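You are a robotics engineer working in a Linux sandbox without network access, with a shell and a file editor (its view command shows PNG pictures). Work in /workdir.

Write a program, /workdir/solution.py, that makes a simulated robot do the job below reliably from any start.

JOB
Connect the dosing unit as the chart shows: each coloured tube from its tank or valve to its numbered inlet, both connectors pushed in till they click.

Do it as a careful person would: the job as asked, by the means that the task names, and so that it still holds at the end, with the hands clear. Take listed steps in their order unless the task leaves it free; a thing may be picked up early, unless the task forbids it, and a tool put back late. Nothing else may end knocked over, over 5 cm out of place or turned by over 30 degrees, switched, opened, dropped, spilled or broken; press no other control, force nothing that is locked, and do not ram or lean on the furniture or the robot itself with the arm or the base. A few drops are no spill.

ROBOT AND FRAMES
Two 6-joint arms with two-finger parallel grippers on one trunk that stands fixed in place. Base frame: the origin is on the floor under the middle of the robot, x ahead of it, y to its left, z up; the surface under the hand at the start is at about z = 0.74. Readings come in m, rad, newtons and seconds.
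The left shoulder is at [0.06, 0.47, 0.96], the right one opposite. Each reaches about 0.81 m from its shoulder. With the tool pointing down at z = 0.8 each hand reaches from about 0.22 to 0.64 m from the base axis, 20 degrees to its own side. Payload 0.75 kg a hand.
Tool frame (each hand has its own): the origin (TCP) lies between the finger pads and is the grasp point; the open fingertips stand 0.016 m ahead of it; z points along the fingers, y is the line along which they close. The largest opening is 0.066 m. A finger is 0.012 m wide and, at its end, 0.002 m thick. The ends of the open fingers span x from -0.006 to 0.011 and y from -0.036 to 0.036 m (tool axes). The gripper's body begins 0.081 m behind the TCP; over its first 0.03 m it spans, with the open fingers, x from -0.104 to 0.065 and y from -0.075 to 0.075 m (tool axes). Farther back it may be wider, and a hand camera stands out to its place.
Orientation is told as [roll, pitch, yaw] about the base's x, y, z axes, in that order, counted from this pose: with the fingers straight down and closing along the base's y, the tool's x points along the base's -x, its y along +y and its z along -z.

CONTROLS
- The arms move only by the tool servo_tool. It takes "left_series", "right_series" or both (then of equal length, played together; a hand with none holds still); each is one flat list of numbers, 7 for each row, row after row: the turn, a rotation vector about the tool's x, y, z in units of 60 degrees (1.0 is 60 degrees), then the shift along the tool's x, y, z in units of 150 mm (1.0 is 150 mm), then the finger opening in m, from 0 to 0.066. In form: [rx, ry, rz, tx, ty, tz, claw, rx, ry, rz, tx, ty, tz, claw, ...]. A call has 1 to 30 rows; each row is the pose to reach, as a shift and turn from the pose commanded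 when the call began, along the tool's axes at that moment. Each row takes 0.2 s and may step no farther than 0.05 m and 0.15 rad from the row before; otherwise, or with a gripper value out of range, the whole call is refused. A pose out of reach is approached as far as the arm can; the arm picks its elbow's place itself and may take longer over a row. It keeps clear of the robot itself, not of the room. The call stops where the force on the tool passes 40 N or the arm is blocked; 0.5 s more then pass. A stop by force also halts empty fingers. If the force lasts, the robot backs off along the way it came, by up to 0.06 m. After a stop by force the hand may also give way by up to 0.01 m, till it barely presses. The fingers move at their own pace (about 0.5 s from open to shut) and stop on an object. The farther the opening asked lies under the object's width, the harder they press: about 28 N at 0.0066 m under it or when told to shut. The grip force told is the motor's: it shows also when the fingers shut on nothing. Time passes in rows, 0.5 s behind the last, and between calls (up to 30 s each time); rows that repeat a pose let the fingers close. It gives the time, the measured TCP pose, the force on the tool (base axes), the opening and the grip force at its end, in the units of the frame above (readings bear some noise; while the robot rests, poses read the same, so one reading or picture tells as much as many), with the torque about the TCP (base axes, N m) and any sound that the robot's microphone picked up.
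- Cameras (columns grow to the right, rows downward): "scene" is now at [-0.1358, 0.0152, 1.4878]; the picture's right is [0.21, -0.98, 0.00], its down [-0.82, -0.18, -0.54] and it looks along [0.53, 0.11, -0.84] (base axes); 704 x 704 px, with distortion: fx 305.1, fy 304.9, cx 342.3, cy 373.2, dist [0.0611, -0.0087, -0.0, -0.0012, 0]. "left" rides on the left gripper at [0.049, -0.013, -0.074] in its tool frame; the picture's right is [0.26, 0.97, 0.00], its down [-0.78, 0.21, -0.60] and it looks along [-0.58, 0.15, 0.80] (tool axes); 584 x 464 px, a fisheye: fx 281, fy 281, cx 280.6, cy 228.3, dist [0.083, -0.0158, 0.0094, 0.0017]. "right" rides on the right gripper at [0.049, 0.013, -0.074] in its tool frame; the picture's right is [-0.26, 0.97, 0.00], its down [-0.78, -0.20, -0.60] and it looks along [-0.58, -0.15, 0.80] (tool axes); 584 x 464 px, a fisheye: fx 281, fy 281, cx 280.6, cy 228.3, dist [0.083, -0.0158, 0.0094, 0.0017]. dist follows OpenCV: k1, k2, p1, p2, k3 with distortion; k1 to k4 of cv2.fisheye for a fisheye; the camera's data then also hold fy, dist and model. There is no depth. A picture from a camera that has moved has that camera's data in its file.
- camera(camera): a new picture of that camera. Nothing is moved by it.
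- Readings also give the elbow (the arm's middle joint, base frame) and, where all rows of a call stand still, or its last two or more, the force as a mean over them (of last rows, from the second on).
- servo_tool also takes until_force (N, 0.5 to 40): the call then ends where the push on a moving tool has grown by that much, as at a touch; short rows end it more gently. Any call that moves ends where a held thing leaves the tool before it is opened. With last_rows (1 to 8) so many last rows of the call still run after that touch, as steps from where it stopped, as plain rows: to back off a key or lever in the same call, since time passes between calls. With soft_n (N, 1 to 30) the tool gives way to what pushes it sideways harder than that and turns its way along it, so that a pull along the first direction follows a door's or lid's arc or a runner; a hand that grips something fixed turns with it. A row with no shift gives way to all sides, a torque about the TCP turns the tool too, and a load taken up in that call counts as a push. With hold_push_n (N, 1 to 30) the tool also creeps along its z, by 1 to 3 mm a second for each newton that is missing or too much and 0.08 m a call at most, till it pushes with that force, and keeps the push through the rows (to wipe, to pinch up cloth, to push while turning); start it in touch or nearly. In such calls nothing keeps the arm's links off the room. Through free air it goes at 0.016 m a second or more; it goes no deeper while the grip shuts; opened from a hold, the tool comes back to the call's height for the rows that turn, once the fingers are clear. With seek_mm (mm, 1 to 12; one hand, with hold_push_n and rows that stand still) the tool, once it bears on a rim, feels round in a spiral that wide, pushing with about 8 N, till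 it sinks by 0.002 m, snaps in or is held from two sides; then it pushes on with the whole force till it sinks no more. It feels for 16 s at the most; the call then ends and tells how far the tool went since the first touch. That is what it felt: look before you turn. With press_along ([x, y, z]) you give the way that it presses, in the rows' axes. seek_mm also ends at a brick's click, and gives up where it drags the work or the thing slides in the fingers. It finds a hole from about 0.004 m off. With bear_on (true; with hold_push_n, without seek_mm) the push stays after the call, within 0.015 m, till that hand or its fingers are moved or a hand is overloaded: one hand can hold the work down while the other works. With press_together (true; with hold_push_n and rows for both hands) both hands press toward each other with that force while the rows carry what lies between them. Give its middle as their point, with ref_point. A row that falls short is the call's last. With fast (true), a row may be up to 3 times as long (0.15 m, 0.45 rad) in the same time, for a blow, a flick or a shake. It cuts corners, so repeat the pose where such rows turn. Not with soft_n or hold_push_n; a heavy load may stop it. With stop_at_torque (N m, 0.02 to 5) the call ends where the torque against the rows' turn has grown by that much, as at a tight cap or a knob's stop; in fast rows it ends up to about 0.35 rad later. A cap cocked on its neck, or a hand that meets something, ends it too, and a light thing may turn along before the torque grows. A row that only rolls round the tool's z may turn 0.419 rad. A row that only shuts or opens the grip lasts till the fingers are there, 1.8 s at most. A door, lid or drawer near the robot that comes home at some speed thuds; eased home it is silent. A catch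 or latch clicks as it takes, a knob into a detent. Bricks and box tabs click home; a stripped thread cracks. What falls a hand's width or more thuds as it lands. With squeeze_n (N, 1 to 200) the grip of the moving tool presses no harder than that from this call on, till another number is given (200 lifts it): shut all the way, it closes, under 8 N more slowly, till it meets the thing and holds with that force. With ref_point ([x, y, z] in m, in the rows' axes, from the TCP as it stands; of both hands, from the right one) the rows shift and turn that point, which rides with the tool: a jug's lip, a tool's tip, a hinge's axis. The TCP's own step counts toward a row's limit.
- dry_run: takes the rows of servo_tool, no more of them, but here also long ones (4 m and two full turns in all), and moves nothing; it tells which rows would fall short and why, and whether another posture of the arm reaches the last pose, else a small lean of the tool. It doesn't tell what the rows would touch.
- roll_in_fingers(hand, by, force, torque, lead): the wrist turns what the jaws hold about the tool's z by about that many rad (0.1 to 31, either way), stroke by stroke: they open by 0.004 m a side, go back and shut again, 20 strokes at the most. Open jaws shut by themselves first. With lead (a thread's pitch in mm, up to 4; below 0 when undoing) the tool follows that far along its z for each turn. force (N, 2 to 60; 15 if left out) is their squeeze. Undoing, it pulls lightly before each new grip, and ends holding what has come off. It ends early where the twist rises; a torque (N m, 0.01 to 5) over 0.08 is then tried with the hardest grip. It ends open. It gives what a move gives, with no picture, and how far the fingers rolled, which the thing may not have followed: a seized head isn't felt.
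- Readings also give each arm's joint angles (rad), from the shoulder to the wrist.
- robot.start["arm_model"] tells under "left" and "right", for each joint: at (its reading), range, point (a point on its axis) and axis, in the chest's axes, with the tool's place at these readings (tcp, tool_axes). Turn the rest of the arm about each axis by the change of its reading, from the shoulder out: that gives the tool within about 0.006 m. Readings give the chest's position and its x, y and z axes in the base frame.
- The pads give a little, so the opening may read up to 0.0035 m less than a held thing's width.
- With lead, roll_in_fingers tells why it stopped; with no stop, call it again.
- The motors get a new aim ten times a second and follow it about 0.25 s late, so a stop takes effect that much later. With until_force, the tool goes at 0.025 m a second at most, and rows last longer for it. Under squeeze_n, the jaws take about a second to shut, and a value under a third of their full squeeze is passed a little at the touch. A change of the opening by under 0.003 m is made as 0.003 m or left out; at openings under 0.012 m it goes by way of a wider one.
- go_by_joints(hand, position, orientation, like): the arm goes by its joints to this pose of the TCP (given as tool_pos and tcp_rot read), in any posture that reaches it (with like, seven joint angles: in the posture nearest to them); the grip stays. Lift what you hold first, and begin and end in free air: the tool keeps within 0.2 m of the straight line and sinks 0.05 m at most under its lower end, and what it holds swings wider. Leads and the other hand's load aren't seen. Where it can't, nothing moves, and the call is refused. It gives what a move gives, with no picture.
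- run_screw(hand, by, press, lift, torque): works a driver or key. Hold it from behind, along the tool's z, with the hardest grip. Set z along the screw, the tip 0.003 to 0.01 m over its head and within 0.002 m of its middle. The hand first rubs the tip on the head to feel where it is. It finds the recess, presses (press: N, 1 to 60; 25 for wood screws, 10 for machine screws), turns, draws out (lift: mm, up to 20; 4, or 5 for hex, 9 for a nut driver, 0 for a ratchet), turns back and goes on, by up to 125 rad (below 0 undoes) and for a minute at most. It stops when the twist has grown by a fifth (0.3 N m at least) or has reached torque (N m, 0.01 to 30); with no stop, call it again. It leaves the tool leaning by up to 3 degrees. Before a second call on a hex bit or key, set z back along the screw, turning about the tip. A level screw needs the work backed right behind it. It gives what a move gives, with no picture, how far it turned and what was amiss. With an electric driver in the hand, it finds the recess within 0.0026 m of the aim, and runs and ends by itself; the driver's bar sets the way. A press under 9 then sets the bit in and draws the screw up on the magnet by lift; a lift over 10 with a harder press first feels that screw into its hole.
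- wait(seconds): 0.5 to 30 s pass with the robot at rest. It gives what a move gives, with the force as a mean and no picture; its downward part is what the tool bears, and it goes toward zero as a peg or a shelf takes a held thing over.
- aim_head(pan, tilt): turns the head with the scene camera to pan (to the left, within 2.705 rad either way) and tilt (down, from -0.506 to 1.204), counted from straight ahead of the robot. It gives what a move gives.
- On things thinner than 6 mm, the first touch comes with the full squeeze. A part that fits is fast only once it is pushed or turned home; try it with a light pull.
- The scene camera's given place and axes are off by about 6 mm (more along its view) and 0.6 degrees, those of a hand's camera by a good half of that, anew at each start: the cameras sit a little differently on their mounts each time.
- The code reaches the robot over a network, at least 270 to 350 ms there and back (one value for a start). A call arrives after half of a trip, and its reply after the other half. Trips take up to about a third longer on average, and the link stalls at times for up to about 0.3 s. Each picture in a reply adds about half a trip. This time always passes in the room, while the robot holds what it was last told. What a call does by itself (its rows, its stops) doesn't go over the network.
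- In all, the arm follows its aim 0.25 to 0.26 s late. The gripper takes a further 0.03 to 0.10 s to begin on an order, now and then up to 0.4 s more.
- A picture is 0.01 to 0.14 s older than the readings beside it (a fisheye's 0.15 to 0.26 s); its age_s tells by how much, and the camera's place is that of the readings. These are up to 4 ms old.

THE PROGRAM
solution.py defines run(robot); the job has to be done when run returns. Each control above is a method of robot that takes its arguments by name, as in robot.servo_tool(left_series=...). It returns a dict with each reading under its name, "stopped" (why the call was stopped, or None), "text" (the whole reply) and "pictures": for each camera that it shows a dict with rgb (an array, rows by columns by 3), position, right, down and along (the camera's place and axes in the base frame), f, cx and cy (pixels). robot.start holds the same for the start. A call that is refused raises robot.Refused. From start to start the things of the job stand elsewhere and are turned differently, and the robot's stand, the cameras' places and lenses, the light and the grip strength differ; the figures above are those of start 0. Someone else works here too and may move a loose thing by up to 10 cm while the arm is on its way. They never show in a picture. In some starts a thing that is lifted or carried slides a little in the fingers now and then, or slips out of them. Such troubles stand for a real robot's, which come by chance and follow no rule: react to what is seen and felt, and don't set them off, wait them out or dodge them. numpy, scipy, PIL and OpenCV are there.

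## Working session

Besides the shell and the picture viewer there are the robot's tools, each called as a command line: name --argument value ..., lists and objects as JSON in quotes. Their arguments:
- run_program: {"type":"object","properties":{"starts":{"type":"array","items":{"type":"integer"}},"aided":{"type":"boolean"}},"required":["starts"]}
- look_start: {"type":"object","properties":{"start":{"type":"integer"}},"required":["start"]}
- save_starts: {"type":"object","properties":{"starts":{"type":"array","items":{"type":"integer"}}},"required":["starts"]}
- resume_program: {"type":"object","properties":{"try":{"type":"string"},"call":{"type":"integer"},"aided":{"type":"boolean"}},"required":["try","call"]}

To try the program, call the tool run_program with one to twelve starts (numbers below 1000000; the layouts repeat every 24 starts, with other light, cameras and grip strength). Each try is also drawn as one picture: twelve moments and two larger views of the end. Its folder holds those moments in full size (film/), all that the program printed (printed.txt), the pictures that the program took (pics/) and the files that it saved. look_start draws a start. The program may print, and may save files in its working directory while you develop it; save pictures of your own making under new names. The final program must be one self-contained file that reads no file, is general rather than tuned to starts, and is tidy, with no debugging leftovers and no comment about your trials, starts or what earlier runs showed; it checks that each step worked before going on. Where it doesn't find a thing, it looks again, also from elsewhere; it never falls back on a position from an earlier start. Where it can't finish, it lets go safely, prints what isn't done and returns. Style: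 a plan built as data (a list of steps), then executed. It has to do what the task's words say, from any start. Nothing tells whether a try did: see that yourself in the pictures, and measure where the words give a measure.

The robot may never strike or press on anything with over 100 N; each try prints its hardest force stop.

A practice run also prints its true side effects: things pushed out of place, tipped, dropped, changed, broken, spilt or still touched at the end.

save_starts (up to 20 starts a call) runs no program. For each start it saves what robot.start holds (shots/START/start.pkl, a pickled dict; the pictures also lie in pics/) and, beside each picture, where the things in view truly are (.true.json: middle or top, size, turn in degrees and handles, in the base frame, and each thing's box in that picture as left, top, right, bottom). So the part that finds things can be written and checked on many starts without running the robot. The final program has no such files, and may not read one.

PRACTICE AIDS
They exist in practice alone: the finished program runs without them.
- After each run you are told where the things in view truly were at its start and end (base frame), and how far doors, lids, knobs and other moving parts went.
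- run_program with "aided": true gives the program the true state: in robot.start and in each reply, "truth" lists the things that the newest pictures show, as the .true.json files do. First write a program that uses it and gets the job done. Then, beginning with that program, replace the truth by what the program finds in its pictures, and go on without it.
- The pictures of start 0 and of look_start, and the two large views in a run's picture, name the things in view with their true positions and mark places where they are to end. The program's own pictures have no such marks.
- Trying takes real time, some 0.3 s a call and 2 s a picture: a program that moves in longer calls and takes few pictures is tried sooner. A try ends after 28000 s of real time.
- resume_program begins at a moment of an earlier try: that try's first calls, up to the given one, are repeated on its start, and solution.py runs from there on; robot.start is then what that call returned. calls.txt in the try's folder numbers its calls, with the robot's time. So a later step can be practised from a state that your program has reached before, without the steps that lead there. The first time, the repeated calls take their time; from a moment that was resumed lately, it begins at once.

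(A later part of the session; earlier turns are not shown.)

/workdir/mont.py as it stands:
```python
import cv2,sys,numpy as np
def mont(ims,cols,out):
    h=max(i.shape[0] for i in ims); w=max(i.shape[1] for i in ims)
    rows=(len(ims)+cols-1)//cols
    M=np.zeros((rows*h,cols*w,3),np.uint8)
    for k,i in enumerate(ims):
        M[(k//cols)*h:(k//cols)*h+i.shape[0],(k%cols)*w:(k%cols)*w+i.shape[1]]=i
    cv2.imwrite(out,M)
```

```bash
cd /workdir && cat src/p1_parts.py
```

```text
"""Connects the dosing unit: every tube from its tank or valve to its inlet, pushed in till it clicks.

Places are given in the unit's frame, in metres: the origin is the mouth of inlet 3, x points into
the ports, y to the left and z up. The frame is found in the pictures at every start.
"""
import itertools
from dataclasses import dataclass, replace
from functools import cached_property

import cv2
import numpy as np
from scipy import ndimage
from scipy.spatial.transform import Rotation

# ---------------------------------------------------------------- the job and its parts

X, Y, Z = np.eye(3)
MM = 0.001

CHART = {
    "blue": ("WATER", "inlet 1"),
    "yellow": ("DISH SOAP", "inlet 2"),
    "pink": ("HAND SOAP", "inlet 3"),
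    "green": ("FLOOR CLEANER", "inlet 4"),
    "purple": ("GLASS CLEANER", "inlet 5"),
}
TUBE_OF = {port: colour for colour, ports in CHART.items() for port in ports}
PORTS = {name: Y * y * MM for name, y in {
    "WATER": 329.6, "HAND SOAP": 249.8, "GLASS CLEANER": 163.0,
    "inlet 1": 84.0, "inlet 2": 42.0, "inlet 3": 0.0, "inlet 4": -42.0, "inlet 5": -84.0,
    "DISH SOAP": -165.0, "FLOOR CLEANER": -252.2}.items()}

TABLE_IN_BASE = 0.74
TABLE = -45.7 * MM
UNIT_TOP = 50 * MM

# The connector's outline from its collar to its white spigot: place along the axis, radius.
PROFILE = np.array([(-28.6, 4.9), (-23.5, 5.0), (-16.0, 8.7), (12.6, 8.7),
                    (12.61, 4.1), (27.9, 4.1), (28.6, 3.5)]) * MM
TAIL, SHOULDER, TIP = PROFILE[[0, 3, -1], 0]
BARREL_RADIUS, TUBE_RADIUS = 8.4 * MM, 2.5 * MM
HOME_DEPTH = TIP - SHOULDER
LYING = TABLE + BARREL_RADIUS

# Lowest and highest hue (degrees) and the saturation from which a pixel counts in full.
COLOURS = {"blue": (190, 242, 0.35), "purple": (254, 298, 0.28), "pink": (304, 354, 0.17),
           "yellow": (43, 75, 0.48), "green": (90, 170, 0.3)}


@dataclass
class Mark:
    """A dark spot on the unit: its centroid, its upward direction and the spread of its ink."""
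    point: np.ndarray
    up: np.ndarray
    spread: tuple
    port: str = None


MARKS = [Mark(point, Z, (2.05, 2.05) if name == "WATER" else (2.47, 2.47), name)
         for name, point in PORTS.items()]
for digit_y, front, top in [(83.1, (1.9, 6.4), (2.1, 7.9)), (41.7, (3.1, 6.9), (3.8, 8.6)),
                            (-0.4, (3.1, 6.5), (3.85, 8.2)), (-42.5, (3.05, 6.0), (3.8, 7.4)),
                            (-83.8, (3.15, 6.6), (4.0, 8.1))]:
    MARKS.append(Mark(np.array([0.0, digit_y, -27.7]) * MM, Z, front))
    MARKS.append(Mark(np.array([19.8, digit_y, 26.0]) * MM, X, top))
MARK_POINTS = np.array([mark.point for mark in MARKS])

# The hand, in the tool's frame. A finger's edges are counted outward from its pad.
FINGERS_DOWN = np.diag([-1.0, 1.0, -1.0])
FINGER_EDGES = np.array([[(-22.6, 5.6, -40), (-2.2, 0, 16)], [(-2.2, 0, 16), (7.5, 0, 16)],
                         [(7.5, 2.1, 16), (14.8, 17.8, -20)]]) * MM
HAND_BODY = np.array(list(itertools.product((-104, -30, 65), (-75, 0, 75), (-81,)))) * MM
PAD = np.array([2.0, 0.0, 10.5]) * MM      # the point between the pads that goes on the barrel's axis
GRIP_AT = -5 * MM                          # and where along that axis
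WIDE, NARROW = 0.066, 0.027


class Setback(Exception):
    """A step did not work out."""


# ---------------------------------------------------------------- geometry

def unit(v):
    return v / (np.linalg.norm(v, axis=-1, keepdims=True) + 1e-12)


def turn(vector):
    return Rotation.from_rotvec(vector).as_matrix()


def rotvec(matrix):
    return Rotation.from_matrix(matrix).as_rotvec()


def ramp(value, zero, one):
    return np.clip((value - zero) / (one - zero), 0, 1)


@dataclass
class Pose:
    pos: np.ndarray
    rot: np.ndarray

    def __matmul__(self, other):
        return Pose(self.outward(other.pos), self.rot @ other.rot)

    def inverse(self):
        return Pose(-self.pos @ self.rot, self.rot.T)

    def outward(self, points):
        return points @ self.rot.T + self.pos

    def inward(self, points):
        return (points - self.pos) @ self.rot

    def shifted(self, shift):
        return Pose(self.pos + shift, self.rot)

    def nudged(self, step):
        """Shifted and turned by six numbers in its own axes."""
        return self @ Pose(step[:3], turn(step[3:6]))

    def towards(self, other, share):
        swing = turn(rotvec(other.rot @ self.rot.T) * share)
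        return Pose(self.pos + (other.pos - self.pos) * share, swing @ self.rot)

    def apart(self, other):
        return np.linalg.norm(other.pos - self.pos), np.linalg.norm(rotvec(other.rot @ self.rot.T))


def pointing(centre, axis):
    """The pose of a connector: x along its axis, y level."""
    side = unit(np.cross(Z, axis))
    return Pose(np.array(centre, float), np.array([axis, side, np.cross(axis, side)]).T)


def seated(port, depth=HOME_DEPTH):
    """The pose of a connector whose tip is this deep in the port."""
    return pointing(PORTS[port] + X * (depth - TIP), X)


def attitude(heading, pitch, lean=0.0):
    """Tool axes: fingers pitched forward, leaned about the heading, then headed (degrees)."""
    heading, pitch, lean = np.radians([heading, pitch, lean])
    return turn(Z * heading) @ turn(X * lean) @ turn(-Y * pitch) @ FINGERS_DOWN


def gripping(connector, pitch, lean, at=GRIP_AT):
    """The pose of a hand that holds this connector."""
    rot = attitude(0, pitch, lean)
    return connector @ Pose(X * at - rot @ PAD, rot)


def finger_depths(points, opening):
    """How deep points of the tool's frame lie within a finger, and within the gap between the two."""
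    (front_top, front), _, (rear, rear_top) = FINGER_EDGES
    up = front[2] - points[..., 2]
    front_slope = (front_top - front) / (front[2] - front_top[2])
    rear_slope = (rear_top - rear) / (rear[2] - rear_top[2])
    within = np.minimum(up, np.minimum(points[..., 0] - front[0] - front_slope[0] * up,
                                       rear[0] + rear_slope[0] * up - points[..., 0]))
    out = np.abs(points[..., 1]) - opening / 2
    return (np.minimum(within, np.minimum(out, rear[1] + rear_slope[1] * up - out)),
            np.minimum(within, -out))


def estimate(misses, mean, covariance, start=None, rounds=4):
    """The likeliest state and its covariance, from a prior and from misses told in sigmas."""
    state, prior = (mean if start is None else start).copy(), np.linalg.inv(covariance)
    for _ in range(rounds):
        miss = misses(state)
        slope = np.array([misses(state + step) - miss for step in np.eye(len(state)) * 1e-6]).T * 1e6
        weight = 1 / (1 + (miss / max(2.0, 2 * np.median(np.abs(miss)))) ** 2)
        information = slope.T @ (weight[:, None] * slope) + prior
        state = state - np.linalg.solve(information, slope.T @ (weight * miss) + prior @ (state - mean))
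    return state, np.linalg.inv(information)
```

```bash
cd /workdir && cat src/p2_vision.py
```

```text
# ---------------------------------------------------------------- pictures

def sample(image, pixels):
    flat = pixels.reshape(-1, 2).astype(np.float32)
    grid = np.resize(flat, (len(flat) // 512 + 1, 512, 2))
    values = cv2.remap(image, grid, None, cv2.INTER_LINEAR, borderMode=cv2.BORDER_REPLICATE)
    return values.reshape(grid.size // 2, -1)[:len(flat)].reshape(pixels.shape[:-1] + image.shape[2:])


def white_of(rgb):
    """The colour in which this camera shows white things."""
    pixels = rgb.reshape(-1, 3)
    top = pixels.max(1)
    pale = (top >= np.median(top)) & (pixels.min(1) > 0.7 * top)
    unclipped = pale & (top < 250)
    chosen = unclipped if unclipped.sum() > 2000 else pale
    return np.median(pixels[chosen], axis=0) if chosen.any() else np.full(3, 200, np.float32)


class View:
    """A picture with its lens and its pose."""

    def __init__(self, picture, white=None):
        self.rgb = np.asarray(picture["rgb"], np.float32)
        self.white = white_of(self.rgb) if white is None else white
        axes = np.array([picture["right"], picture["down"], picture["along"]], float).T
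        self.told = Pose(np.array(picture["position"], float), Rotation.from_matrix(axes).as_matrix())
        self.pose = self.told
        self.focal = np.array([picture["f"], picture.get("fy", picture["f"])])
        self.middle = np.array([picture["cx"], picture["cy"]])
        self.lens = picture["dist"]
        self.fisheye = picture.get("model") == "fisheye"

    def through_lens(self, points):
        k, flat = self.lens, points[..., :2]
        if self.fisheye:
            radius = np.linalg.norm(flat, axis=-1, keepdims=True) + 1e-12
            angle = np.arctan2(radius, points[..., 2:])
            flat = flat / radius * angle * np.polyval([k[3], k[2], k[1], k[0], 1], angle ** 2)
        else:
            flat = flat / np.maximum(points[..., 2:], 1e-3)
            square = np.minimum((flat ** 2).sum(-1, keepdims=True), 4.0)
            skew = np.array([k[3], k[2]])
            flat = flat * (np.polyval([k[4], k[1], k[0], 1], square) + 2 * (flat @ skew)[..., None]) + skew * square
        return flat * self.focal + self.middle

    def project(self, points):
        return self.through_lens(self.pose.inward(points))

    def shows(self, pixels, border=2):
        inside = (pixels >= border) & (pixels <= np.array(self.rgb.shape[1::-1]) - 1 - border)
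        return inside.all(-1)

    def shade_at(self, colour, points):
        pixels = self.project(points)
        return sample(self.shades[colour], pixels) * self.shows(pixels)

    @cached_property
    def shades(self):
        """For every tube colour, and for white, how surely each pixel has it."""
        balanced = cv2.GaussianBlur(self.rgb, (0, 0), 0.6) / self.white
        hue, saturation, value = cv2.split(cv2.cvtColor(balanced.astype(np.float32), cv2.COLOR_RGB2HSV))
        shades = {colour: ramp(hue, low - 3, low + 3) * ramp(hue, high + 3, high - 3)
                  * ramp(saturation, 0.6 * full, full) * ramp(value, 0.12, 0.22)
                  for colour, (low, high, full) in COLOURS.items()}
        shades["any"] = sum(shades.values())
        shades["white"] = ramp(saturation, 0.33, 0.17) * ramp(value, 0.35, 0.55) * (1 - shades["any"])
        return shades

    def edges(self, pixels, normals, reach, fitness):
        """Where the best edge crosses each normal, to a fraction of a pixel, and whether there is one."""
        steps = np.arange(-reach - 2, reach + 2.01, 0.5)
        line = pixels[:, None] + normals[:, None] * steps[:, None]
        colours = sample(self.rgb, line)
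        sharpness = np.linalg.norm(ndimage.gaussian_filter1d(colours, 1.5, axis=1, order=1), axis=-1)
        strength = (sharpness[:, 4:-4] * fitness(line[:, :-8], line[:, 8:])
                    / (1 + 0.5 * (steps[4:-4] / reach) ** 2))
        best = strength.argmax(1) + 4
        window = colours[np.arange(len(pixels))[:, None], best[:, None] + np.arange(-4, 5)]
        contrast = window[:, 0] - window[:, -1]
        inner = ((window - window[:, -1:]) * contrast[:, None]).sum((1, 2)) / ((contrast ** 2).sum(1) + 1e-6)
        found = pixels + normals * (steps[best] - 2.25 + 0.5 * inner)[:, None]
        return found, (strength.max(1) > 2.5) & (np.linalg.norm(contrast, axis=1) > 25) & self.shows(found, 4)


# ---------------------------------------------------------------- the unit's marks

def find_mark(view, mark, margin):
    """The pixel of a mark's centroid if it shows whole within the margin (mm), else None."""
    if abs(np.cross(Y, mark.up) @ unit(mark.point - view.pose.pos)) < 0.3:
        return None
    spread = np.array(mark.spread)
    centre, *beside = view.project(mark.point + np.array([0 * Y, Y, mark.up]) * MM)
    grain = 1 / np.linalg.norm(beside - centre, axis=1)
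    half = 1.9 * spread + margin + 1.5 * grain
    grid = np.stack(np.meshgrid(*[np.arange(-h, h, 0.5) for h in half]), -1)
    plane = np.array([Y, mark.up]) * MM
    pixels = view.project(mark.point + grid @ plane)
    if not view.shows(pixels).all():
        return None
    patch = sample(view.rgb, pixels)
    grey = patch.max(-1)
    near = (np.abs(grid) < margin + spread).all(-1)
    paper, ink = np.percentile(grey[near], 85), grey[near].min()
    if ink > 0.72 * paper or paper < 30:
        return None
    blobs, _ = ndimage.label(grey < 0.6 * paper + 0.4 * ink)
    sizes = np.bincount(blobs.ravel())
    sizes[np.r_[0, blobs[0], blobs[-1], blobs[:, 0], blobs[:, -1]]] = 0
    if sizes.max() < 25 * spread.prod():
        return None
    blob = ndimage.binary_dilation(blobs == sizes.argmax(), iterations=3)
    ring = patch[ndimage.binary_dilation(blob, iterations=2) & ~blob]
    paper = np.median(ring, axis=0)
    if np.percentile(np.abs(ring - paper).max(1), 92) > 0.3 * paper.max() or paper.max() <= ink:
        return None
    weight = ramp(grey, paper.max(), 0.2 * paper.max() + 0.8 * ink)[blob]
    centroid = np.average(grid[blob], axis=0, weights=weight)
    seen = np.sqrt(np.average((grid[blob] - centroid) ** 2, axis=0, weights=weight))
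    if (seen < 0.88 * spread).any() or (seen > np.hypot(1.12 * spread, 1.1 * grain)).any():
        return None
    return view.project(mark.point + centroid @ plane)


def find_marks(view, margin, marks=MARKS):
    found = [(mark, find_mark(view, mark, margin)) for mark in marks]
    return [(mark, pixel) for mark, pixel in found if pixel is not None]


def mark_misses(view, camera, found):
    """How far marks lie from where a camera at this pose should see them, in sigmas."""
    local = camera.inward(np.array([mark.point for mark, _ in found]))
    slack = np.array([0.2 if mark.port else 0.4 for mark, _ in found]) * MM
    sigma = np.hypot(0.15, slack * view.focal[0] / np.linalg.norm(local, axis=1))
    return ((view.through_lens(local) - [pixel for _, pixel in found]) / sigma[:, None]).ravel()


def recognise_unit(view, places, turns, spread):
    """Tries camera poses in the unit's frame. Sets the one at which most marks fit, and gives them."""
    scale = view.focal[0] / np.linalg.norm(places.mean(0)) * MM
    grey = cv2.GaussianBlur(view.rgb.max(-1), (0, 0), 0.7)
    width = int(9 * scale) * 2 + 3
    paper = cv2.morphologyEx(grey, cv2.MORPH_CLOSE, np.ones((width, width), np.uint8))
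    dark = cv2.GaussianBlur(ramp((paper - grey) / (paper + 30), 0.12, 0.35), (0, 0), 2.5 * scale)
    dark -= cv2.GaussianBlur(dark, (0, 0), 7 * scale)
    scores = sample(dark, view.through_lens((MARK_POINTS - places[:, None]) @ turns)).sum(1)
    anchors = view.through_lens((MARK_POINTS[[3, 7]] - places[:, None]) @ turns)
    best = ([], view.pose)
    for _ in range(6):
        top = scores.argmax()
        scores[np.abs(anchors - anchors[top]).max((1, 2)) < 8 * scale] = -np.inf
        guess = view.pose = Pose(places[top], turns[top])
        for margin in (9, 6, 4):
            found = find_marks(view, margin)
            if len(found) < 4:
                break
            step, _ = estimate(lambda s: mark_misses(view, guess.nudged(s), found),
                               np.zeros(6), np.diag(np.repeat(spread, 3) ** 2))
            view.pose = guess.nudged(step)
        else:
            fits = np.abs(mark_misses(view, view.pose, found)).reshape(-1, 2).max(1) < 4
            best = max(best, (list(itertools.compress(found, fits)), view.pose), key=lambda b: len(b[0]))
    found, view.pose = best
    sure = len(found) >= 8 and any(mark.port and not mark.port.startswith("inlet") for mark, _ in found)
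    return found if sure else []


# ---------------------------------------------------------------- connectors

def likeness(view, colour, centres, axes):
    """How well a connector at each of these poses explains the picture; about 1 for a real one."""
    across = unit(np.cross(axes, centres - view.pose.pos))

    def shade(name, along, aside):
        spots = np.array(list(itertools.product(along, aside))) * MM
        points = centres[:, None] + axes[:, None] * spots[:, :1] + across[:, None] * spots[:, 1:]
        return view.shade_at(name, points).mean(1)

    barrel = ((-15, -9, -3, 3, 9), (-5.5, 0, 5.5))
    return (0.45 * shade(colour, *barrel) + 0.2 * shade("any", *barrel)
            + 0.1 * shade(colour, (-24, -31), (0,)) + 0.25 * shade("white", (22, 26), (-1.5, 1.5))
            - 0.4 * shade(colour, (-14, -3, 8), (-13, 13)) - 0.15 * shade(colour, (-31,), (-9, 9))
            - 0.2 * shade(colour, (24,), (-5, 0, 5)))


def table_grid(step):
    x, y = np.meshgrid(np.arange(-0.33, -0.012, step), np.arange(-0.42, 0.48, step), indexing="ij")
    return np.stack([x, y, np.full_like(x, LYING)], -1)


def spot_connectors(view, colour, least=0.6):
    """Rough poses of the connectors of one colour that lie on the table, the clearest first."""
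    grid = table_grid(2.5 * MM)
    thick = ndimage.uniform_filter(view.shade_at(colour, grid), (4, 4))
    seeds = grid[thick > 0.6]
    if not len(seeds):
        return []
    headings = np.radians(np.arange(0, 360, 12))
    centres = np.repeat(seeds, len(headings), axis=0)
    axes = np.tile(turn(Z * headings[:, None])[..., 0], (len(seeds), 1))
    scores = likeness(view, colour, centres, axes)
    spotted = []
    while scores.max() > least and len(spotted) < 4:
        top = scores.argmax()
        alike = ((np.linalg.norm(centres - centres[top], axis=1) < 8 * MM) & (axes @ axes[top] > 0.85))
        weight = np.maximum(scores[alike] - scores[top] + 0.08, 0)
        pose = pointing(np.average(centres[alike], axis=0, weights=weight), unit(weight @ axes[alike]))
        spotted.append((scores[top], pose))
        scores[(np.abs(pose.inward(centres)) < np.array([28, 12, 12]) * MM).all(1)] = 0
    return spotted


def outline(eye):
    """A connector's silhouette from an eye in its own frame: points, normals, and which are spigot."""
    reach = np.linalg.norm(eye[1:])
    away = np.array([0, -eye[1], -eye[2]]) / reach
    aside = np.cross(X, away)
    rows = []
    for (s0, r0), (s1, r1) in zip(PROFILE, PROFILE[1:]):
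        slope = (r1 - r0) / (s1 - s0)
        for s in np.arange(s0 + 0.8 * MM, s1, 1.5 * MM):
            radius = r0 + slope * (s - s0)
            cosine = (slope * (s - eye[0]) - radius) / reach
            if abs(cosine) < 1:
                rows += [(s, radius, sign * np.arccos(cosine), slope, 0) for sign in (-1, 1)]
    for s, radius in PROFILE:
        rows += [(s, radius, angle, 0, 1) for angle in np.arange(0, 2 * np.pi, 1.1 * MM / radius)]
    s, radius, angle, slope, rim = np.array(rows).T[..., None]
    radial = np.cos(angle) * away + np.sin(angle) * aside
    points = s * X + radius * radial
    rays = unit(points - eye)
    normals = unit(np.cross(np.where(rim, np.cross(X, radial), X + slope * radial), rays))
    normals *= np.sign((normals * radial).sum(1, keepdims=True))
    spigot = s[:, 0] > SHOULDER
    probes = (points + normals * 0.05 * MM)[:, None] + rays[:, None] * np.arange(-50, 50, 0.5)[:, None] * MM
    solid = np.interp(probes[..., 0], *PROFILE.T, left=0, right=0) > np.linalg.norm(probes[..., 1:], axis=-1)
    solid &= spigot[:, None] | (probes[..., 0] < SHOULDER)
    tube = (probes[..., 0] < TAIL) & (np.linalg.norm(probes[..., 1:], axis=-1) < TUBE_RADIUS + MM)
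    free = ~(solid | tube).any(1)
    return points[free], normals[free], spigot[free]


def fit_connector(view, colour, guess, spread, hand, opening):
    """Fits a connector's silhouette to the picture. Gives its pose and the share of it that fits.

    The spread tells how far off the guess may be: along its x, y, z, then about its y and z.
    """
    def posed(state):
        return guess.nudged(np.r_[state[:3], 0, state[3:5]])

    state, covariance = np.zeros(6), np.diag(np.r_[spread, 0.3] ** 2)
    for reach in (12, 7, 4, 3, 2):
        pose = posed(state)
        points, normals, spigot = outline(pose.inward(view.pose.pos))
        placed = pose.outward(points)
        sight = view.pose.pos + (placed - view.pose.pos)[:, None] * np.linspace(0.3, 1, 60)[:, None]
        pixels = view.project(placed)
        clear = view.shows(pixels, 4) & (finger_depths(hand.inward(sight), opening)[0] < -0.7 * MM).all(1)
        points, pixels, spigot = points[clear], pixels[clear], spigot[clear]
        across = unit(view.project(pose.outward(points + normals[clear] * 0.1 * MM)) - pixels)
        if len(points) < 20:
            return pose, 0.0

        def fitness(inner, outer):
            inner, outer = (np.where(spigot[:, None], sample(view.shades["white"], side),
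                                     sample(view.shades[colour], side)) for side in (inner, outer))
            return inner * (1 - 0.85 * outer)

        edges, seen = view.edges(pixels, across, reach, fitness)
        if seen.sum() < 15:
            return pose, 0.0

        def misses(s):
            off = ((view.project(posed(s).outward(points)) - edges) * across).sum(1) + s[5]
            return off[seen] / 0.5

        state, _ = estimate(misses, np.zeros(6), covariance, state, rounds=2)
    fits = np.abs(misses(state)) < 2
    return posed(state), (fits & ~spigot[seen]).sum() / max((~spigot).sum(), 40)


def finger_outline(opening):
    """Points on the fingers' edges, and points a little farther round each finger."""
    points, ahead = [], []
    for side in (-1, 1):
        for start, end in (FINGER_EDGES + Y * opening / 2) * (1, side, 1):
            count = int(np.clip(np.linalg.norm(end - start) / (3 * MM), 4, 14))
            on_edge = start + (end - start) * np.linspace(0.12, 0.88, count)[:, None]
            points.append(on_edge)
            ahead.append(on_edge + unit(end - start) * side * 0.1 * MM)
    return np.vstack(points), np.vstack(ahead)
```

```bash
cd /workdir && cat src/p3_arm.py
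```

```text
# ---------------------------------------------------------------- arms

JOINTS = [0, 1, 3, 4, 5, 6]
STIFFNESS = np.array([58.0, 270.0, 270.0, 70.0, 130.0, 30.0])       # N m / rad
FRICTION = np.array([2.5, 12.0, 10.0, 4.5, 4.5, 3.0]) * 0.001       # rad by which a joint trails
PLAY = np.radians([0.08, 0.06, 0.08, 0.15, 0.2, 0.15])              # of the links against the motors

# What is learnt about an arm: joint offsets, their play, the camera's mount, the unit's place.
OFFSETS, SWAY, MOUNT, PLACE = slice(0, 6), slice(6, 12), slice(12, 18), slice(18, 22)
DOUBT = np.r_[np.radians([1.5, 0.7, 0.8, 2.5, 2.0, 3.0]), PLAY,
              [4.5 * MM] * 3, [np.radians(0.4)] * 3, 12 * MM, 12 * MM, 3 * MM, np.radians(0.8)]


class Kinematics:
    def __init__(self, model, chest, chest_axes):
        self.zero = np.array(model["at"])[JOINTS]
        self.limits = np.array(model["range"])[JOINTS].T
        self.points = np.array(model["point"])[JOINTS] @ chest_axes + chest
        self.axes = unit(np.array(model["axis"])[JOINTS] @ chest_axes)
        self.tool = Pose(np.array(model["tcp"]) @ chest_axes + chest,
                         Rotation.from_matrix((np.array(model["tool_axes"]) @ chest_axes).T).as_matrix())

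    def chain(self, q):
        """The tool's pose and the Jacobian at these joint angles."""
        link, axes, points = Pose(np.zeros(3), np.eye(3)), [], []
        for swing, point, axis in zip(turn(self.axes * (q - self.zero)[:, None]), self.points, self.axes):
            axes.append(link.rot @ axis)
            points.append(link.outward(point))
            link = link @ Pose(point - swing @ point, swing)
        tool, axes = link @ self.tool, np.array(axes)
        return tool, np.vstack([np.cross(axes, tool.pos - np.array(points)).T, axes.T])

    def forward(self, q):
        return self.chain(q)[0]

    def inverse(self, goal, q):
        """Joint angles near q for this pose, or None."""
        for _ in range(30):
            tool, jacobian = self.chain(q)
            miss = np.r_[goal.pos - tool.pos, rotvec(goal.rot @ tool.rot.T)]
            if np.abs(miss).max() < 2e-5:
                return q
            step = np.linalg.solve(jacobian.T @ jacobian + 1e-5 * np.eye(6), jacobian.T @ miss)
            q = q + step * min(1.0, 0.35 / np.abs(step).max())
        return None


class Arm:
    """One arm with its camera. It learns from every picture where its hand truly is."""

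    def __init__(self, robot, side):
        start = robot.start
        self.robot, self.side, self.sign = robot, side, 1 if side == "left" else -1
        self.model = Kinematics(start["arm_model"][side], np.array(start["chest position"]),
                                np.array(start["chest axes"]))
        self.read(start)
        self.commanded = self.model.forward(self.q)
        self.opening = WIDE
        self.trail = np.array([FRICTION, -FRICTION])
        self.told_mount = self.commanded.inverse() @ View(start["pictures"][side]).told
        self.state, self.covariance = np.zeros(len(DOUBT)), np.diag(DOUBT ** 2)
        self.last_seen_at = self.q
        self.white = None
        self.base = Pose(np.zeros(3), np.eye(3))
        self.parking = Pose(np.array([0.3, 0.4 * self.sign, 0.97]), attitude(0, 5))
        self.parked_q = self.model.inverse(self.parking, self.q)

    # -- where the hand is

    def read(self, reply):
        rot = Rotation.from_euler("xyz", reply[f"{self.side}_tcp_rot"]).as_matrix() @ FINGERS_DOWN
        q = np.array(reply[f"{self.side}_joint angles"])[JOINTS]
        exact = self.model.inverse(Pose(np.array(reply[f"{self.side}_tool_pos"]), rot), q)
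        self.q = q if exact is None else exact
        self.width = reply[f"{self.side}_gripper_width"]

    def base_at(self, state):
        return Pose(state[PLACE][:3], turn(Z * state[PLACE][3])) @ self.base

    def hand_at(self, state):
        return self.base_at(state) @ self.model.forward(self.q + state[OFFSETS] + state[SWAY])

    def mount_at(self, state):
        return self.told_mount.nudged(state[MOUNT])

    def camera_at(self, state):
        return self.hand_at(state) @ self.mount_at(state)

    @property
    def hand(self):
        return self.hand_at(self.state)

    def joints_for(self, hand, near=None):
        """The joint readings at which the hand truly has this pose, or None."""
        offset = self.state[OFFSETS] + self.state[SWAY]
        q = self.model.inverse(self.base_at(self.state).inverse() @ hand, (self.q if near is None else near) + offset)
        return None if q is None else q - offset

    def strain(self, hand):
        """What speaks against a pose: joints near their limits, a stretched wrist, the body in the way."""
        body = hand.outward(HAND_BODY)
        if (body[:, 2] < np.where(body[:, 0] > -8 * MM, UNIT_TOP, TABLE + 25 * MM)).any():
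            return np.inf
        q = self.joints_for(hand, self.parked_q)
        if q is None:
            return np.inf
        room = np.minimum(q - self.model.limits[0], self.model.limits[1] - q).min()
        if room < 0.05 or q[4] < 0.15:
            return np.inf
        return 2 * ramp(room, 0.25, 0.05) + 2 * ramp(q[4], 0.45, 0.15)

    # -- moving

    def send(self, poses, opening=None):
        """Commands a series of poses as the motors read them."""
        self.opening = self.opening if opening is None else opening
        for first in range(0, len(poses), 30):
            rows = [self.commanded.inverse() @ pose for pose in poses[first:first + 30]]
            series = [float(number) for row in rows
                      for number in (*(rotvec(row.rot) / np.radians(60)), *(row.pos / 0.15), self.opening)]
            reply = self.robot.servo_tool(**{f"{self.side}_series": series})
            self.read(reply)
            self.commanded = self.model.forward(self.q) if reply["stopped"] else poses[first:first + 30][-1]
            if reply["stopped"]:
                raise Setback(f"the {self.side} arm was stopped")
        return reply

    def command(self, goals, stride, opening=None):
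        poses, last = [], self.commanded
        for goal in goals:
            distance, angle = last.apart(goal)
            count = int(max(distance / stride, angle / min(0.13, 6 * stride))) + 1
            poses += [last.towards(goal, (i + 1) / count) for i in range(count)]
            last = goal
        return self.send(poses, opening)

    def trailing(self, motion):
        """By how much each joint's command has to lead for a motion in these directions."""
        share = ramp(motion, -0.002, 0.002)
        return self.trail[0] * share + self.trail[1] * (1 - share)

    def travel(self, *hands, opening=None, stride=0.035):
        """Takes the hand through these poses."""
        goals, q = [], self.q
        for hand in hands:
            before, q = q, self.joints_for(hand, q)
            if q is None:
                raise Setback(f"the {self.side} arm cannot reach there")
            goals.append(self.model.forward(q + self.trailing(q - before)))
        return self.command(goals, stride, opening)

    def creep(self, hand):
        """A short, slow move, from which the joints' trailing is learnt. Gives the distance left."""
        before = self.q
        self.travel(hand, stride=5 * MM)
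        lead = self.model.inverse(self.commanded, self.q)
        if lead is not None:
            lead, moved = lead - self.q, self.q - before
            for way, sign in enumerate((1, -1)):
                error = lead - self.trail[way]
                error *= (sign * moved > 0.003) | ((sign * error > 0) & (np.abs(moved) <= 0.003))
                self.trail[way] += 0.7 * error
                self.trail[1 - way] += 0.35 * error
        return np.linalg.norm(self.hand.outward(PAD) - hand.outward(PAD))

    def grip(self, opening):
        self.send([self.commanded] * 2, opening)

    def relax(self):
        """Stays where it is and stops pressing."""
        self.command([self.model.forward(self.q + self.trail.mean(0))], 0.03)

    def park(self):
        here = self.model.forward(self.q)
        lifted = here.shifted(Z * max(0.0, TABLE_IN_BASE + 0.14 - here.pos[2]))
        self.command([lifted, self.parking], 0.04)

    # -- looking

    def picture(self):
        view = View(self.robot.camera(camera=self.side)["pictures"][self.side], self.white)
        self.white = view.white
        exact = self.model.inverse(view.told @ self.told_mount.inverse(), self.q)
        self.q = self.q if exact is None else exact
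        kept = np.exp(-np.abs(self.q - self.last_seen_at).max() / 0.4 - 0.05)
        fade = np.ones(len(DOUBT))
        fade[SWAY] = kept
        self.state, self.covariance = self.state * fade, self.covariance * np.outer(fade, fade)
        self.covariance[SWAY, SWAY] += np.diag(PLAY ** 2) * (1 - kept ** 2)
        self.last_seen_at = self.q
        view.pose = self.camera_at(self.state)
        return view

    def learn(self, view, found):
        if found:
            self.state, self.covariance = estimate(lambda s: mark_misses(view, self.camera_at(s), found),
                                                   self.state, self.covariance, rounds=5)
        view.pose, view.found = self.camera_at(self.state), found

    def look(self, marks=MARKS, margin=5):
        view = self.picture()
        self.learn(view, find_marks(view, margin, marks))
        return view

    def recognise(self):
        """Looks for the unit without trusting the arm's readings. Gives the view if it is found."""
        view = self.picture()
        swings = turn(np.radians(list(itertools.product(np.arange(-10, 10.1, 1.0), repeat=3))))
        found = recognise_unit(view, np.tile(view.pose.pos, (len(swings), 1)), swings @ view.pose.rot, (0.015, 0.05))
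        self.learn(view, found)
        return view if found else None

    def learn_mount(self, views):
        """Measures where the camera sits from the open fingers, dark in all of the views."""
        view = views[0]
        view.rgb = np.max([other.rgb for other in views], axis=0)
        grey = view.rgb.max(-1)
        points, ahead = finger_outline(WIDE)

        def seen_from(mount):
            view.pose = mount
            along = unit(view.project(ahead) - view.project(points))
            return view.project(points), np.stack([along[:, 1], -along[:, 0]], 1)

        mount = self.mount_at(self.state)
        normals = seen_from(mount)[1]
        shifts = np.array(list(itertools.product(np.arange(-10, 10.1), repeat=3))) * MM
        pixels = view.project(points - shifts[:, None])
        contrast = (sample(grey, pixels + 2.5 * normals) - sample(grey, pixels - 2.5 * normals)).clip(-50, 50)
        mount, state = mount.shifted(shifts[contrast.sum(1).argmax()]), None
        for reach in (6, 3, 2):
            pixels, normals = seen_from(mount)
            edges, seen = view.edges(pixels, normals, reach, lambda a, b: sample(grey, b) > sample(grey, a))
            if seen.mean() < 0.5:
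                raise Setback(f"the {self.side} camera does not show its fingers")

            def misses(s):
                return ((view.through_lens(self.mount_at(s).inward(points)) - edges) * normals).sum(1)[seen] / 0.8

            state, covariance = estimate(misses, self.state, self.covariance, state)
            mount = self.mount_at(state)
        self.state, self.covariance = state, covariance
```

```bash
cd /workdir && cat lib.py && cat t13.py && cat v/t13.txt | cut -c1-220 | tail -90
```

```text
import pickle,json,sys
for f in ('p1_parts','p2_vision','p3_arm'): exec(compile(open(f'/workdir/src/{f}.py').read(),f'/workdir/src/{f}.py','exec'))
from mont import mont
np.set_printoptions(precision=2,suppress=True,linewidth=200)
from lib import *
import time
SH={0:0,4:-.1,6:0,8:.05,15:-.1,23:0}
def scene_unit(view):
    x,y,yaw=np.meshgrid(np.arange(.42,.62,.004),np.arange(-.22,.22,.004),np.radians(np.arange(-9,9.1,1.5)))
    origins=np.stack([x.ravel(),y.ravel(),np.full(x.size,TABLE_IN_BASE-TABLE)],1);back=turn(-Z*yaw.reshape(-1,1))
    return recognise_unit(view,np.einsum('nij,nj->ni',back,view.told.pos-origins),back@view.told.rot,(.008,.012))
for st in SH:
    L=pickle.load(open(f'runs/012_start{st}/log.pkl','rb'))
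    t=time.time();v=View([o['pictures']['scene'] for o in L[1:] if 'scene' in o.get('pictures',{})][0]);f=scene_unit(v)
    base=v.pose@v.told.inverse();print(st,len(f),base.inverse().pos*1e3,np.degrees(rotvec(base.rot)),time.time()-t)
    O=np.array([.5259,.005+SH[st],.7856])
    T=[x for x in json.load(open(f'shots/{st}/pics/000_scene.true.json'))['things'] if 'connector' in x['name']]
    def err(col,p):
        t=min((x for x in T if x['name'].startswith(col)),key=lambda x:np.linalg.norm(x['centre']-O-p.pos))
        return ((p.pos-t['centre']+O)*1e3).round(1).tolist(),round((np.degrees(np.arctan2(p.rot[1,0],p.rot[0,0]))-t['yaw']-90+180)%360-180,1),round(np.degrees(p.rot[2,0]),1)
    t=time.time()
    for col in COLOURS: print('  ',col,[(round(s,2),)+err(col,p) for s,p in spot_connectors(v,col,.4)])
    print(time.time()-t)
    class R: start=L[0]
    for side in('left','right'):
        pics=[o for o in L[1:] if 'pose' in o and o['pose'][0]==side];pics=[pics[i] for i in (1,0,5,6,2,3,4)]
        it=iter(pics);R.camera=staticmethod(lambda camera:next(it))
        a=Arm(R,side);a.base=pointing(np.zeros(3),unit(base.rot[:,0]*[1,1,0]));a.base.pos=-a.base.rot@(base.inverse().pos*[1,1,0]+Z*(TABLE_IN_BASE-TABLE));views=[]
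        for k,o in enumerate(pics):
            a.q=o['pose'][3];t=time.time();before=a.hand
            v=a.recognise() if k==0 else a.look(margin=7)
            if v is None: print('NOT FOUND');break
            views.append(v);d=a.hand.apart(before)
            s=''
            if k in(4,5):
              for col in COLOURS:
                for sc,p in spot_connectors(v,col):
                    if np.linalg.norm(p.pos-v.pose.pos)>.19: continue
                    p2,g=fit_connector(v,col,p,[.006,.006,.002,.07,.15],a.hand,o['pose'][4]);s+=f'\n        {col} {sc:.2f} {err(col,p)} -> {g:.2f} {err(col,p2)}'
            print('   ',side,k,len(v.found),'dq %.1f'%(np.abs(a.q-o['pose'][3]).max()*1e3),'jump %.1f %.2f'%(d[0]*1e3,np.degrees(d[1])),'res',np.abs(mark_misses(v,v.pose,v.found)).max().round(1) if v.found else '','%.1fs'%(time.time()-t),s)
            if k==3:
                m0=a.mount_at(a.state).pos-a.told_mount.pos;a.learn_mount(views);print('    mount',m0*1e3,(a.mount_at(a.state).pos-a.told_mount.pos)*1e3,np.degrees(a.state[OFFSETS]),(a.base_at(a.state).inverse().pos-O)*1e3)
    left 4 10 dq 4.0 jump 0.8 0.14 res 0.5 0.2s 
        purple 1.00 ([1.0, 0.4, 0.3], (-2.0), (0.0)) -> 0.92 ([1.2, 0.2, -1.2], (-0.4), (-0.8))
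        pink 1.00 ([-1.0, 0.8, 0.3], (2.0), (0.0)) -> 0.91 ([-0.4, -0.3, 1.1], (1.6), (-2.2))
    left 5 7 dq 2.9 jump 0.7 0.13 res 0.7 0.4s 
    left 6 3 dq 3.9 jump 1.2 0.10 res 0.6 0.0s 
    right 0 11 dq 3.6 jump 6.9 2.38 res 0.8 0.4s 
    right 1 10 dq 4.8 jump 8.5 0.57 res 2.1 0.0s 
    right 2 5 dq 2.2 jump 3.6 0.37 res 0.3 0.0s 
    right 3 4 dq 2.3 jump 0.8 0.09 res 1.2 0.0s 
    mount [ 6.43  2.49 -6.11] [ 8.39  0.6  -8.66] [-0.36  0.36 -0.51 -0.03  2.15 -0.57] [-3.55 -1.35 -0.18]
    right 4 12 dq 2.2 jump 1.2 0.14 res 0.8 0.2s 
        yellow 1.00 ([1.0, -1.0, 0.3], (3.0), (0.0)) -> 0.92 ([0.7, -0.3, -0.9], (-0.4), (-1.1))
    right 5 8 dq 5.1 jump 1.4 0.18 res 0.3 0.3s 
    right 6 2 dq 12.3 jump 0.7 0.31 res 0.2 0.0s 
8 14 [530.65  62.71 790.62] [-0.09  0.03 -0.26] 0.8960592746734619
   blue [((1.0), [0.4, -0.5, 0.3], (3.7), (0.0)), ((0.99), [0.2, 0.1, 0.3], (2.1), (0.0)), ((0.63), [-28.3, -5.7, 0.3], (-178.1), (0.0)), ((0.56), [-29.3, -5.1, 0.3], (176.8), (0.0))]
   purple [((0.97), [-0.6, -0.5, 0.3], (-1.0), (0.0)), ((0.96), [-1.2, -0.6, 0.3], (-2.1), (0.0)), ((0.57), [-29.6, -0.5, 0.3], (179.0), (0.0)), ((0.54), [-31.6, -0.6, 0.3], (176.2), (0.0))]
   pink [((0.99), [-0.1, -0.9, 0.3], (-3.8), (0.0)), ((0.97), [-0.1, -0.1, 0.3], (-3.7), (0.0)), ((0.51), [-30.7, -1.8, 0.3], (174.4), (0.0)), ((0.5), [-30.2, -0.3, 0.3], (165.2), (0.0))]
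   yellow [((0.93), [1.3, -0.5, 0.3], (-3.0), (0.0)), ((0.9), [1.4, -0.5, 0.3], (-2.9), (0.0)), ((0.73), [-222.4, -302.6, 0.3], (178.4), (0.0)), ((0.69), [-223.0, 385.5, 0.3], (177.4), (0.0))]
   green [((0.98), [-1.1, 1.0, 0.3], (3.0), (0.0)), ((0.96), [-1.4, 1.3, 0.3], (3.0), (0.0)), ((0.48), [-29.5, 1.5, 0.3], (-179.5), (0.0)), ((0.45), [-30.2, 1.7, 0.3], (-177.1), (0.0))]
0.6791672706604004
    left 0 13 dq 6.0 jump 3.6 3.59 res 1.1 0.4s 
    left 1 10 dq 2.2 jump 3.3 0.19 res 1.1 0.0s 
    left 2 10 dq 2.4 jump 1.7 0.18 res 1.3 0.0s 
    left 3 7 dq 1.3 jump 1.7 0.18 res 0.5 0.0s 
    mount [-0.11  4.32 -2.63] [-2.    1.34 -1.33] [ 0.05 -0.14  0.35  0.14 -1.65  3.09] [ 4.15  1.5  -1.39]
    left 4 10 dq 4.0 jump 0.8 0.11 res 0.8 0.2s 
        purple 1.00 ([0.4, 0.9, 0.3], (-1.0), (0.0)) -> 0.96 ([0.5, 0.0, -1.2], (-0.6), (0.0))
    left 5 13 dq 2.1 jump 0.6 0.10 res 0.7 0.4s 
    left 6 5 dq 5.1 jump 1.5 0.37 res 0.6 0.0s 
    right 0 14 dq 1.7 jump 8.9 3.44 res 0.9 0.3s 
    right 1 2 dq 3.3 jump 1.4 0.35 res 0.3 0.0s 
    right 2 3 dq 0.6 jump 0.2 0.07 res 0.7 0.0s 
    right 3 1 dq 2.9 jump 0.1 0.09 res 0.0 0.0s 
    mount [-1.12  1.83 -1.23] [-5.28 -1.03  4.54] [-0.08  0.12 -0.21  0.84  0.06 -3.39] [ 3.71  1.18 -3.7 ]
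    right 4 14 dq 5.1 jump 1.6 0.13 res 1.2 0.2s 
        green 0.99 ([-0.4, 0.2, 0.3], (1.5), (0.0)) -> 0.89 ([2.0, -1.2, -2.2], (-0.5), (-0.7))
    right 5 7 dq 1.7 jump 2.8 0.67 res 2.1 0.2s 
    right 6 1 dq 11.6 jump 3.7 0.28 res 0.2 0.0s 
15 14 [526.22 -98.72 788.22] [-0.35  0.06 -0.77] 1.115372657775879
   blue [((0.94), [0.9, 0.4, 0.3], (-3.7), (0.0)), ((0.94), [0.3, 0.5, 0.3], (-2.4), (0.0)), ((0.56), [-25.6, -12.7, 0.3], (-178.8), (0.0))]
   purple [((0.83), [3.3, 2.3, 0.3], (-5.0), (0.0)), ((0.8), [1.6, 0.6, -0.7], (-2.5), (0.0))]
   pink [((0.94), [3.1, 1.5, 0.3], (-3.0), (0.0)), ((0.9), [1.4, 0.1, 0.3], (3.0), (0.0)), ((0.59), [-81.2, -56.7, 0.3], (-3.0), (0.0)), ((0.58), [-148.1, -9.0, 0.3], (-165.0), (0.0))]
   yellow [((0.82), [2.8, -0.8, 0.3], (-2.0), (0.0)), ((0.81), [2.4, -0.4, 0.3], (-4.0), (0.0)), ((0.68), [68.5, -232.0, 0.3], (17.9), (0.0)), ((0.66), [-210.1, 470.5, 0.3], (-158.0), (0.0))]
   green [((0.99), [0.6, -0.5, 0.3], (-1.0), (0.0))]
0.5427184104919434
    left 0 14 dq 2.4 jump 12.6 1.19 res 0.8 0.3s 
    left 1 8 dq 5.0 jump 0.8 0.67 res 1.0 0.0s 
    left 2 3 dq 1.4 jump 1.7 0.11 res 0.3 0.0s 
    left 3 7 dq 1.7 jump 0.3 0.10 res 0.8 0.1s 
    mount [ 0.77 -0.42 -3.65] [ 1.78 -2.28 -4.87] [-0.19 -0.14  0.46  1.14 -1.3  -1.38] [ 2.8   0.22 -1.84]
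    left 4 11 dq 4.9 jump 0.3 0.19 res 0.6 0.2s 
    left 5 3 dq 1.7 jump 0.6 0.13 res 0.8 0.3s 
    left 6 2 dq 1.5 jump 0.6 0.02 res 0.3 0.0s 
    right 0 15 dq 4.2 jump 1.2 1.10 res 0.5 0.5s 
    right 1 13 dq 3.9 jump 2.1 0.33 res 0.5 0.0s 
    right 2 7 dq 5.3 jump 1.6 0.25 res 0.7 0.0s 
    right 3 12 dq 3.8 jump 0.8 0.16 res 0.7 0.0s 
    mount [ 0.35  1.48 -0.86] [0.32 1.83 0.75] [ 0.6   0.36 -0.47 -0.85 -0.06  1.89] [ 0.35  2.14 -0.88]
    right 4 6 dq 12.0 jump 1.2 0.44 res 0.3 0.2s 
        purple 1.00 ([0.7, -0.4, -0.7], (3.0), (0.0)) -> 0.94 ([0.9, -0.6, -1.1], (-0.7), (-3.2))
        purple 0.68 ([4.0, -0.5, 0.3], (7.0), (0.0)) -> 1.00 ([1.2, 0.2, -0.4], (-0.1), (-0.9))
    right 5 8 dq 3.5 jump 0.8 0.10 res 0.8 0.4s 
    right 6 7 dq 9.9 jump 0.7 0.17 res 0.7 0.1s 
23 9 [522.32   6.27 786.28] [-0.37 -0.11  0.26] 0.9435975551605225
   blue [((0.99), [0.6, 0.8, 0.3], (0.0), (0.0)), ((0.99), [0.5, 0.4, 0.3], (0.0), (0.0)), ((0.62), [-23.0, -17.5, 0.3], (180.0), (0.0)), ((0.53), [-22.2, -17.8, 0.3], (-172.8), (0.0))]
   purple [((0.98), [1.2, -1.5, 0.3], (2.0), (0.0)), ((0.96), [1.0, -0.5, 0.3], (-0.0), (0.0)), ((0.5), [-53.0, 141.2, 0.3], (46.0), (0.0)), ((0.49), [-27.3, 5.9, 0.3], (179.1), (0.0))]
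   pink [((0.97), [0.4, 0.4, -0.7], (0.0), (0.0)), ((0.96), [2.0, 1.4, 0.3], (-1.0), (0.0)), ((0.64), [-128.6, -54.7, 0.3], (-12.3), (0.0)), ((0.63), [-164.4, -68.7, 0.3], (-179.4), (0.0))]
   yellow [((0.88), [3.7, 0.5, 0.3], (-4.5), (0.0)), ((0.84), [2.1, 0.4, 0.3], (-4.9), (0.0)), ((0.69), [-193.1, 469.0, 0.3], (163.0), (0.0)), ((0.68), [34.5, 468.5, 0.3], (-15.7), (0.0))]
   green [((0.98), [-0.8, -0.2, 0.3], (-1.5), (0.0)), ((0.97), [-1.0, -0.8, 0.3], (1.7), (0.0)), ((0.45), [-28.3, -10.0, 0.3], (177.9), (0.0))]
0.6680693626403809
    left 0 12 dq 3.8 jump 10.0 3.29 res 0.6 0.5s 
    left 1 10 dq 3.0 jump 0.9 0.30 res 0.7 0.0s 
    left 2 5 dq 5.5 jump 1.9 0.37 res 1.3 0.0s 
    left 3 8 dq 4.1 jump 0.4 0.14 res 0.7 0.0s 
    mount [0.35 2.41 0.07] [-0.8   0.34  2.09] [-0.23 -0.3   0.18  3.09 -2.69 -1.21] [ 4.38 -6.5  -0.01]
    left 4 10 dq 3.7 jump 0.8 0.07 res 0.8 0.2s 
        purple 1.00 ([0.5, 0.7, 0.3], (-0.0), (0.0)) -> 0.90 ([1.8, 0.8, -2.4], (-0.7), (0.0))
        pink 1.00 ([0.4, 0.6, -0.7], (0.0), (0.0)) -> 0.92 ([0.3, 0.7, -1.1], (-0.2), (-3.2))
    left 5 8 dq 1.3 jump 0.4 0.19 res 0.8 0.3s 
    left 6 5 dq 5.5 jump 1.2 0.23 res 0.8 0.0s 
    right 0 11 dq 2.3 jump 5.7 3.29 res 0.8 0.4s 
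    right 1 2 dq 1.7 jump 2.7 0.50 res 0.2 0.0s 
    right 2 3 dq 4.3 jump 2.7 0.19 res 0.1 0.0s 
    right 3 2 dq 1.6 jump 0.3 0.08 res 0.1 0.0s 
    mount [-2.37  1.43  3.91] [-4.03  2.17  5.95] [-0.18 -0.13  0.1   0.41  0.87 -3.5 ] [-2.1  -0.16  0.2 ]
    right 4 12 dq 1.4 jump 0.7 0.11 res 0.9 0.1s 
        yellow 0.99 ([1.9, 1.1, 0.3], (-3.4), (0.0)) -> 0.91 ([1.5, -0.2, -1.0], (-0.9), (-0.9))
    right 5 7 dq 7.2 jump 1.0 0.13 res 0.3 0.3s 
    right 6 2 dq 2.0 jump 0.9 0.09 res 0.1 0.0s 
```

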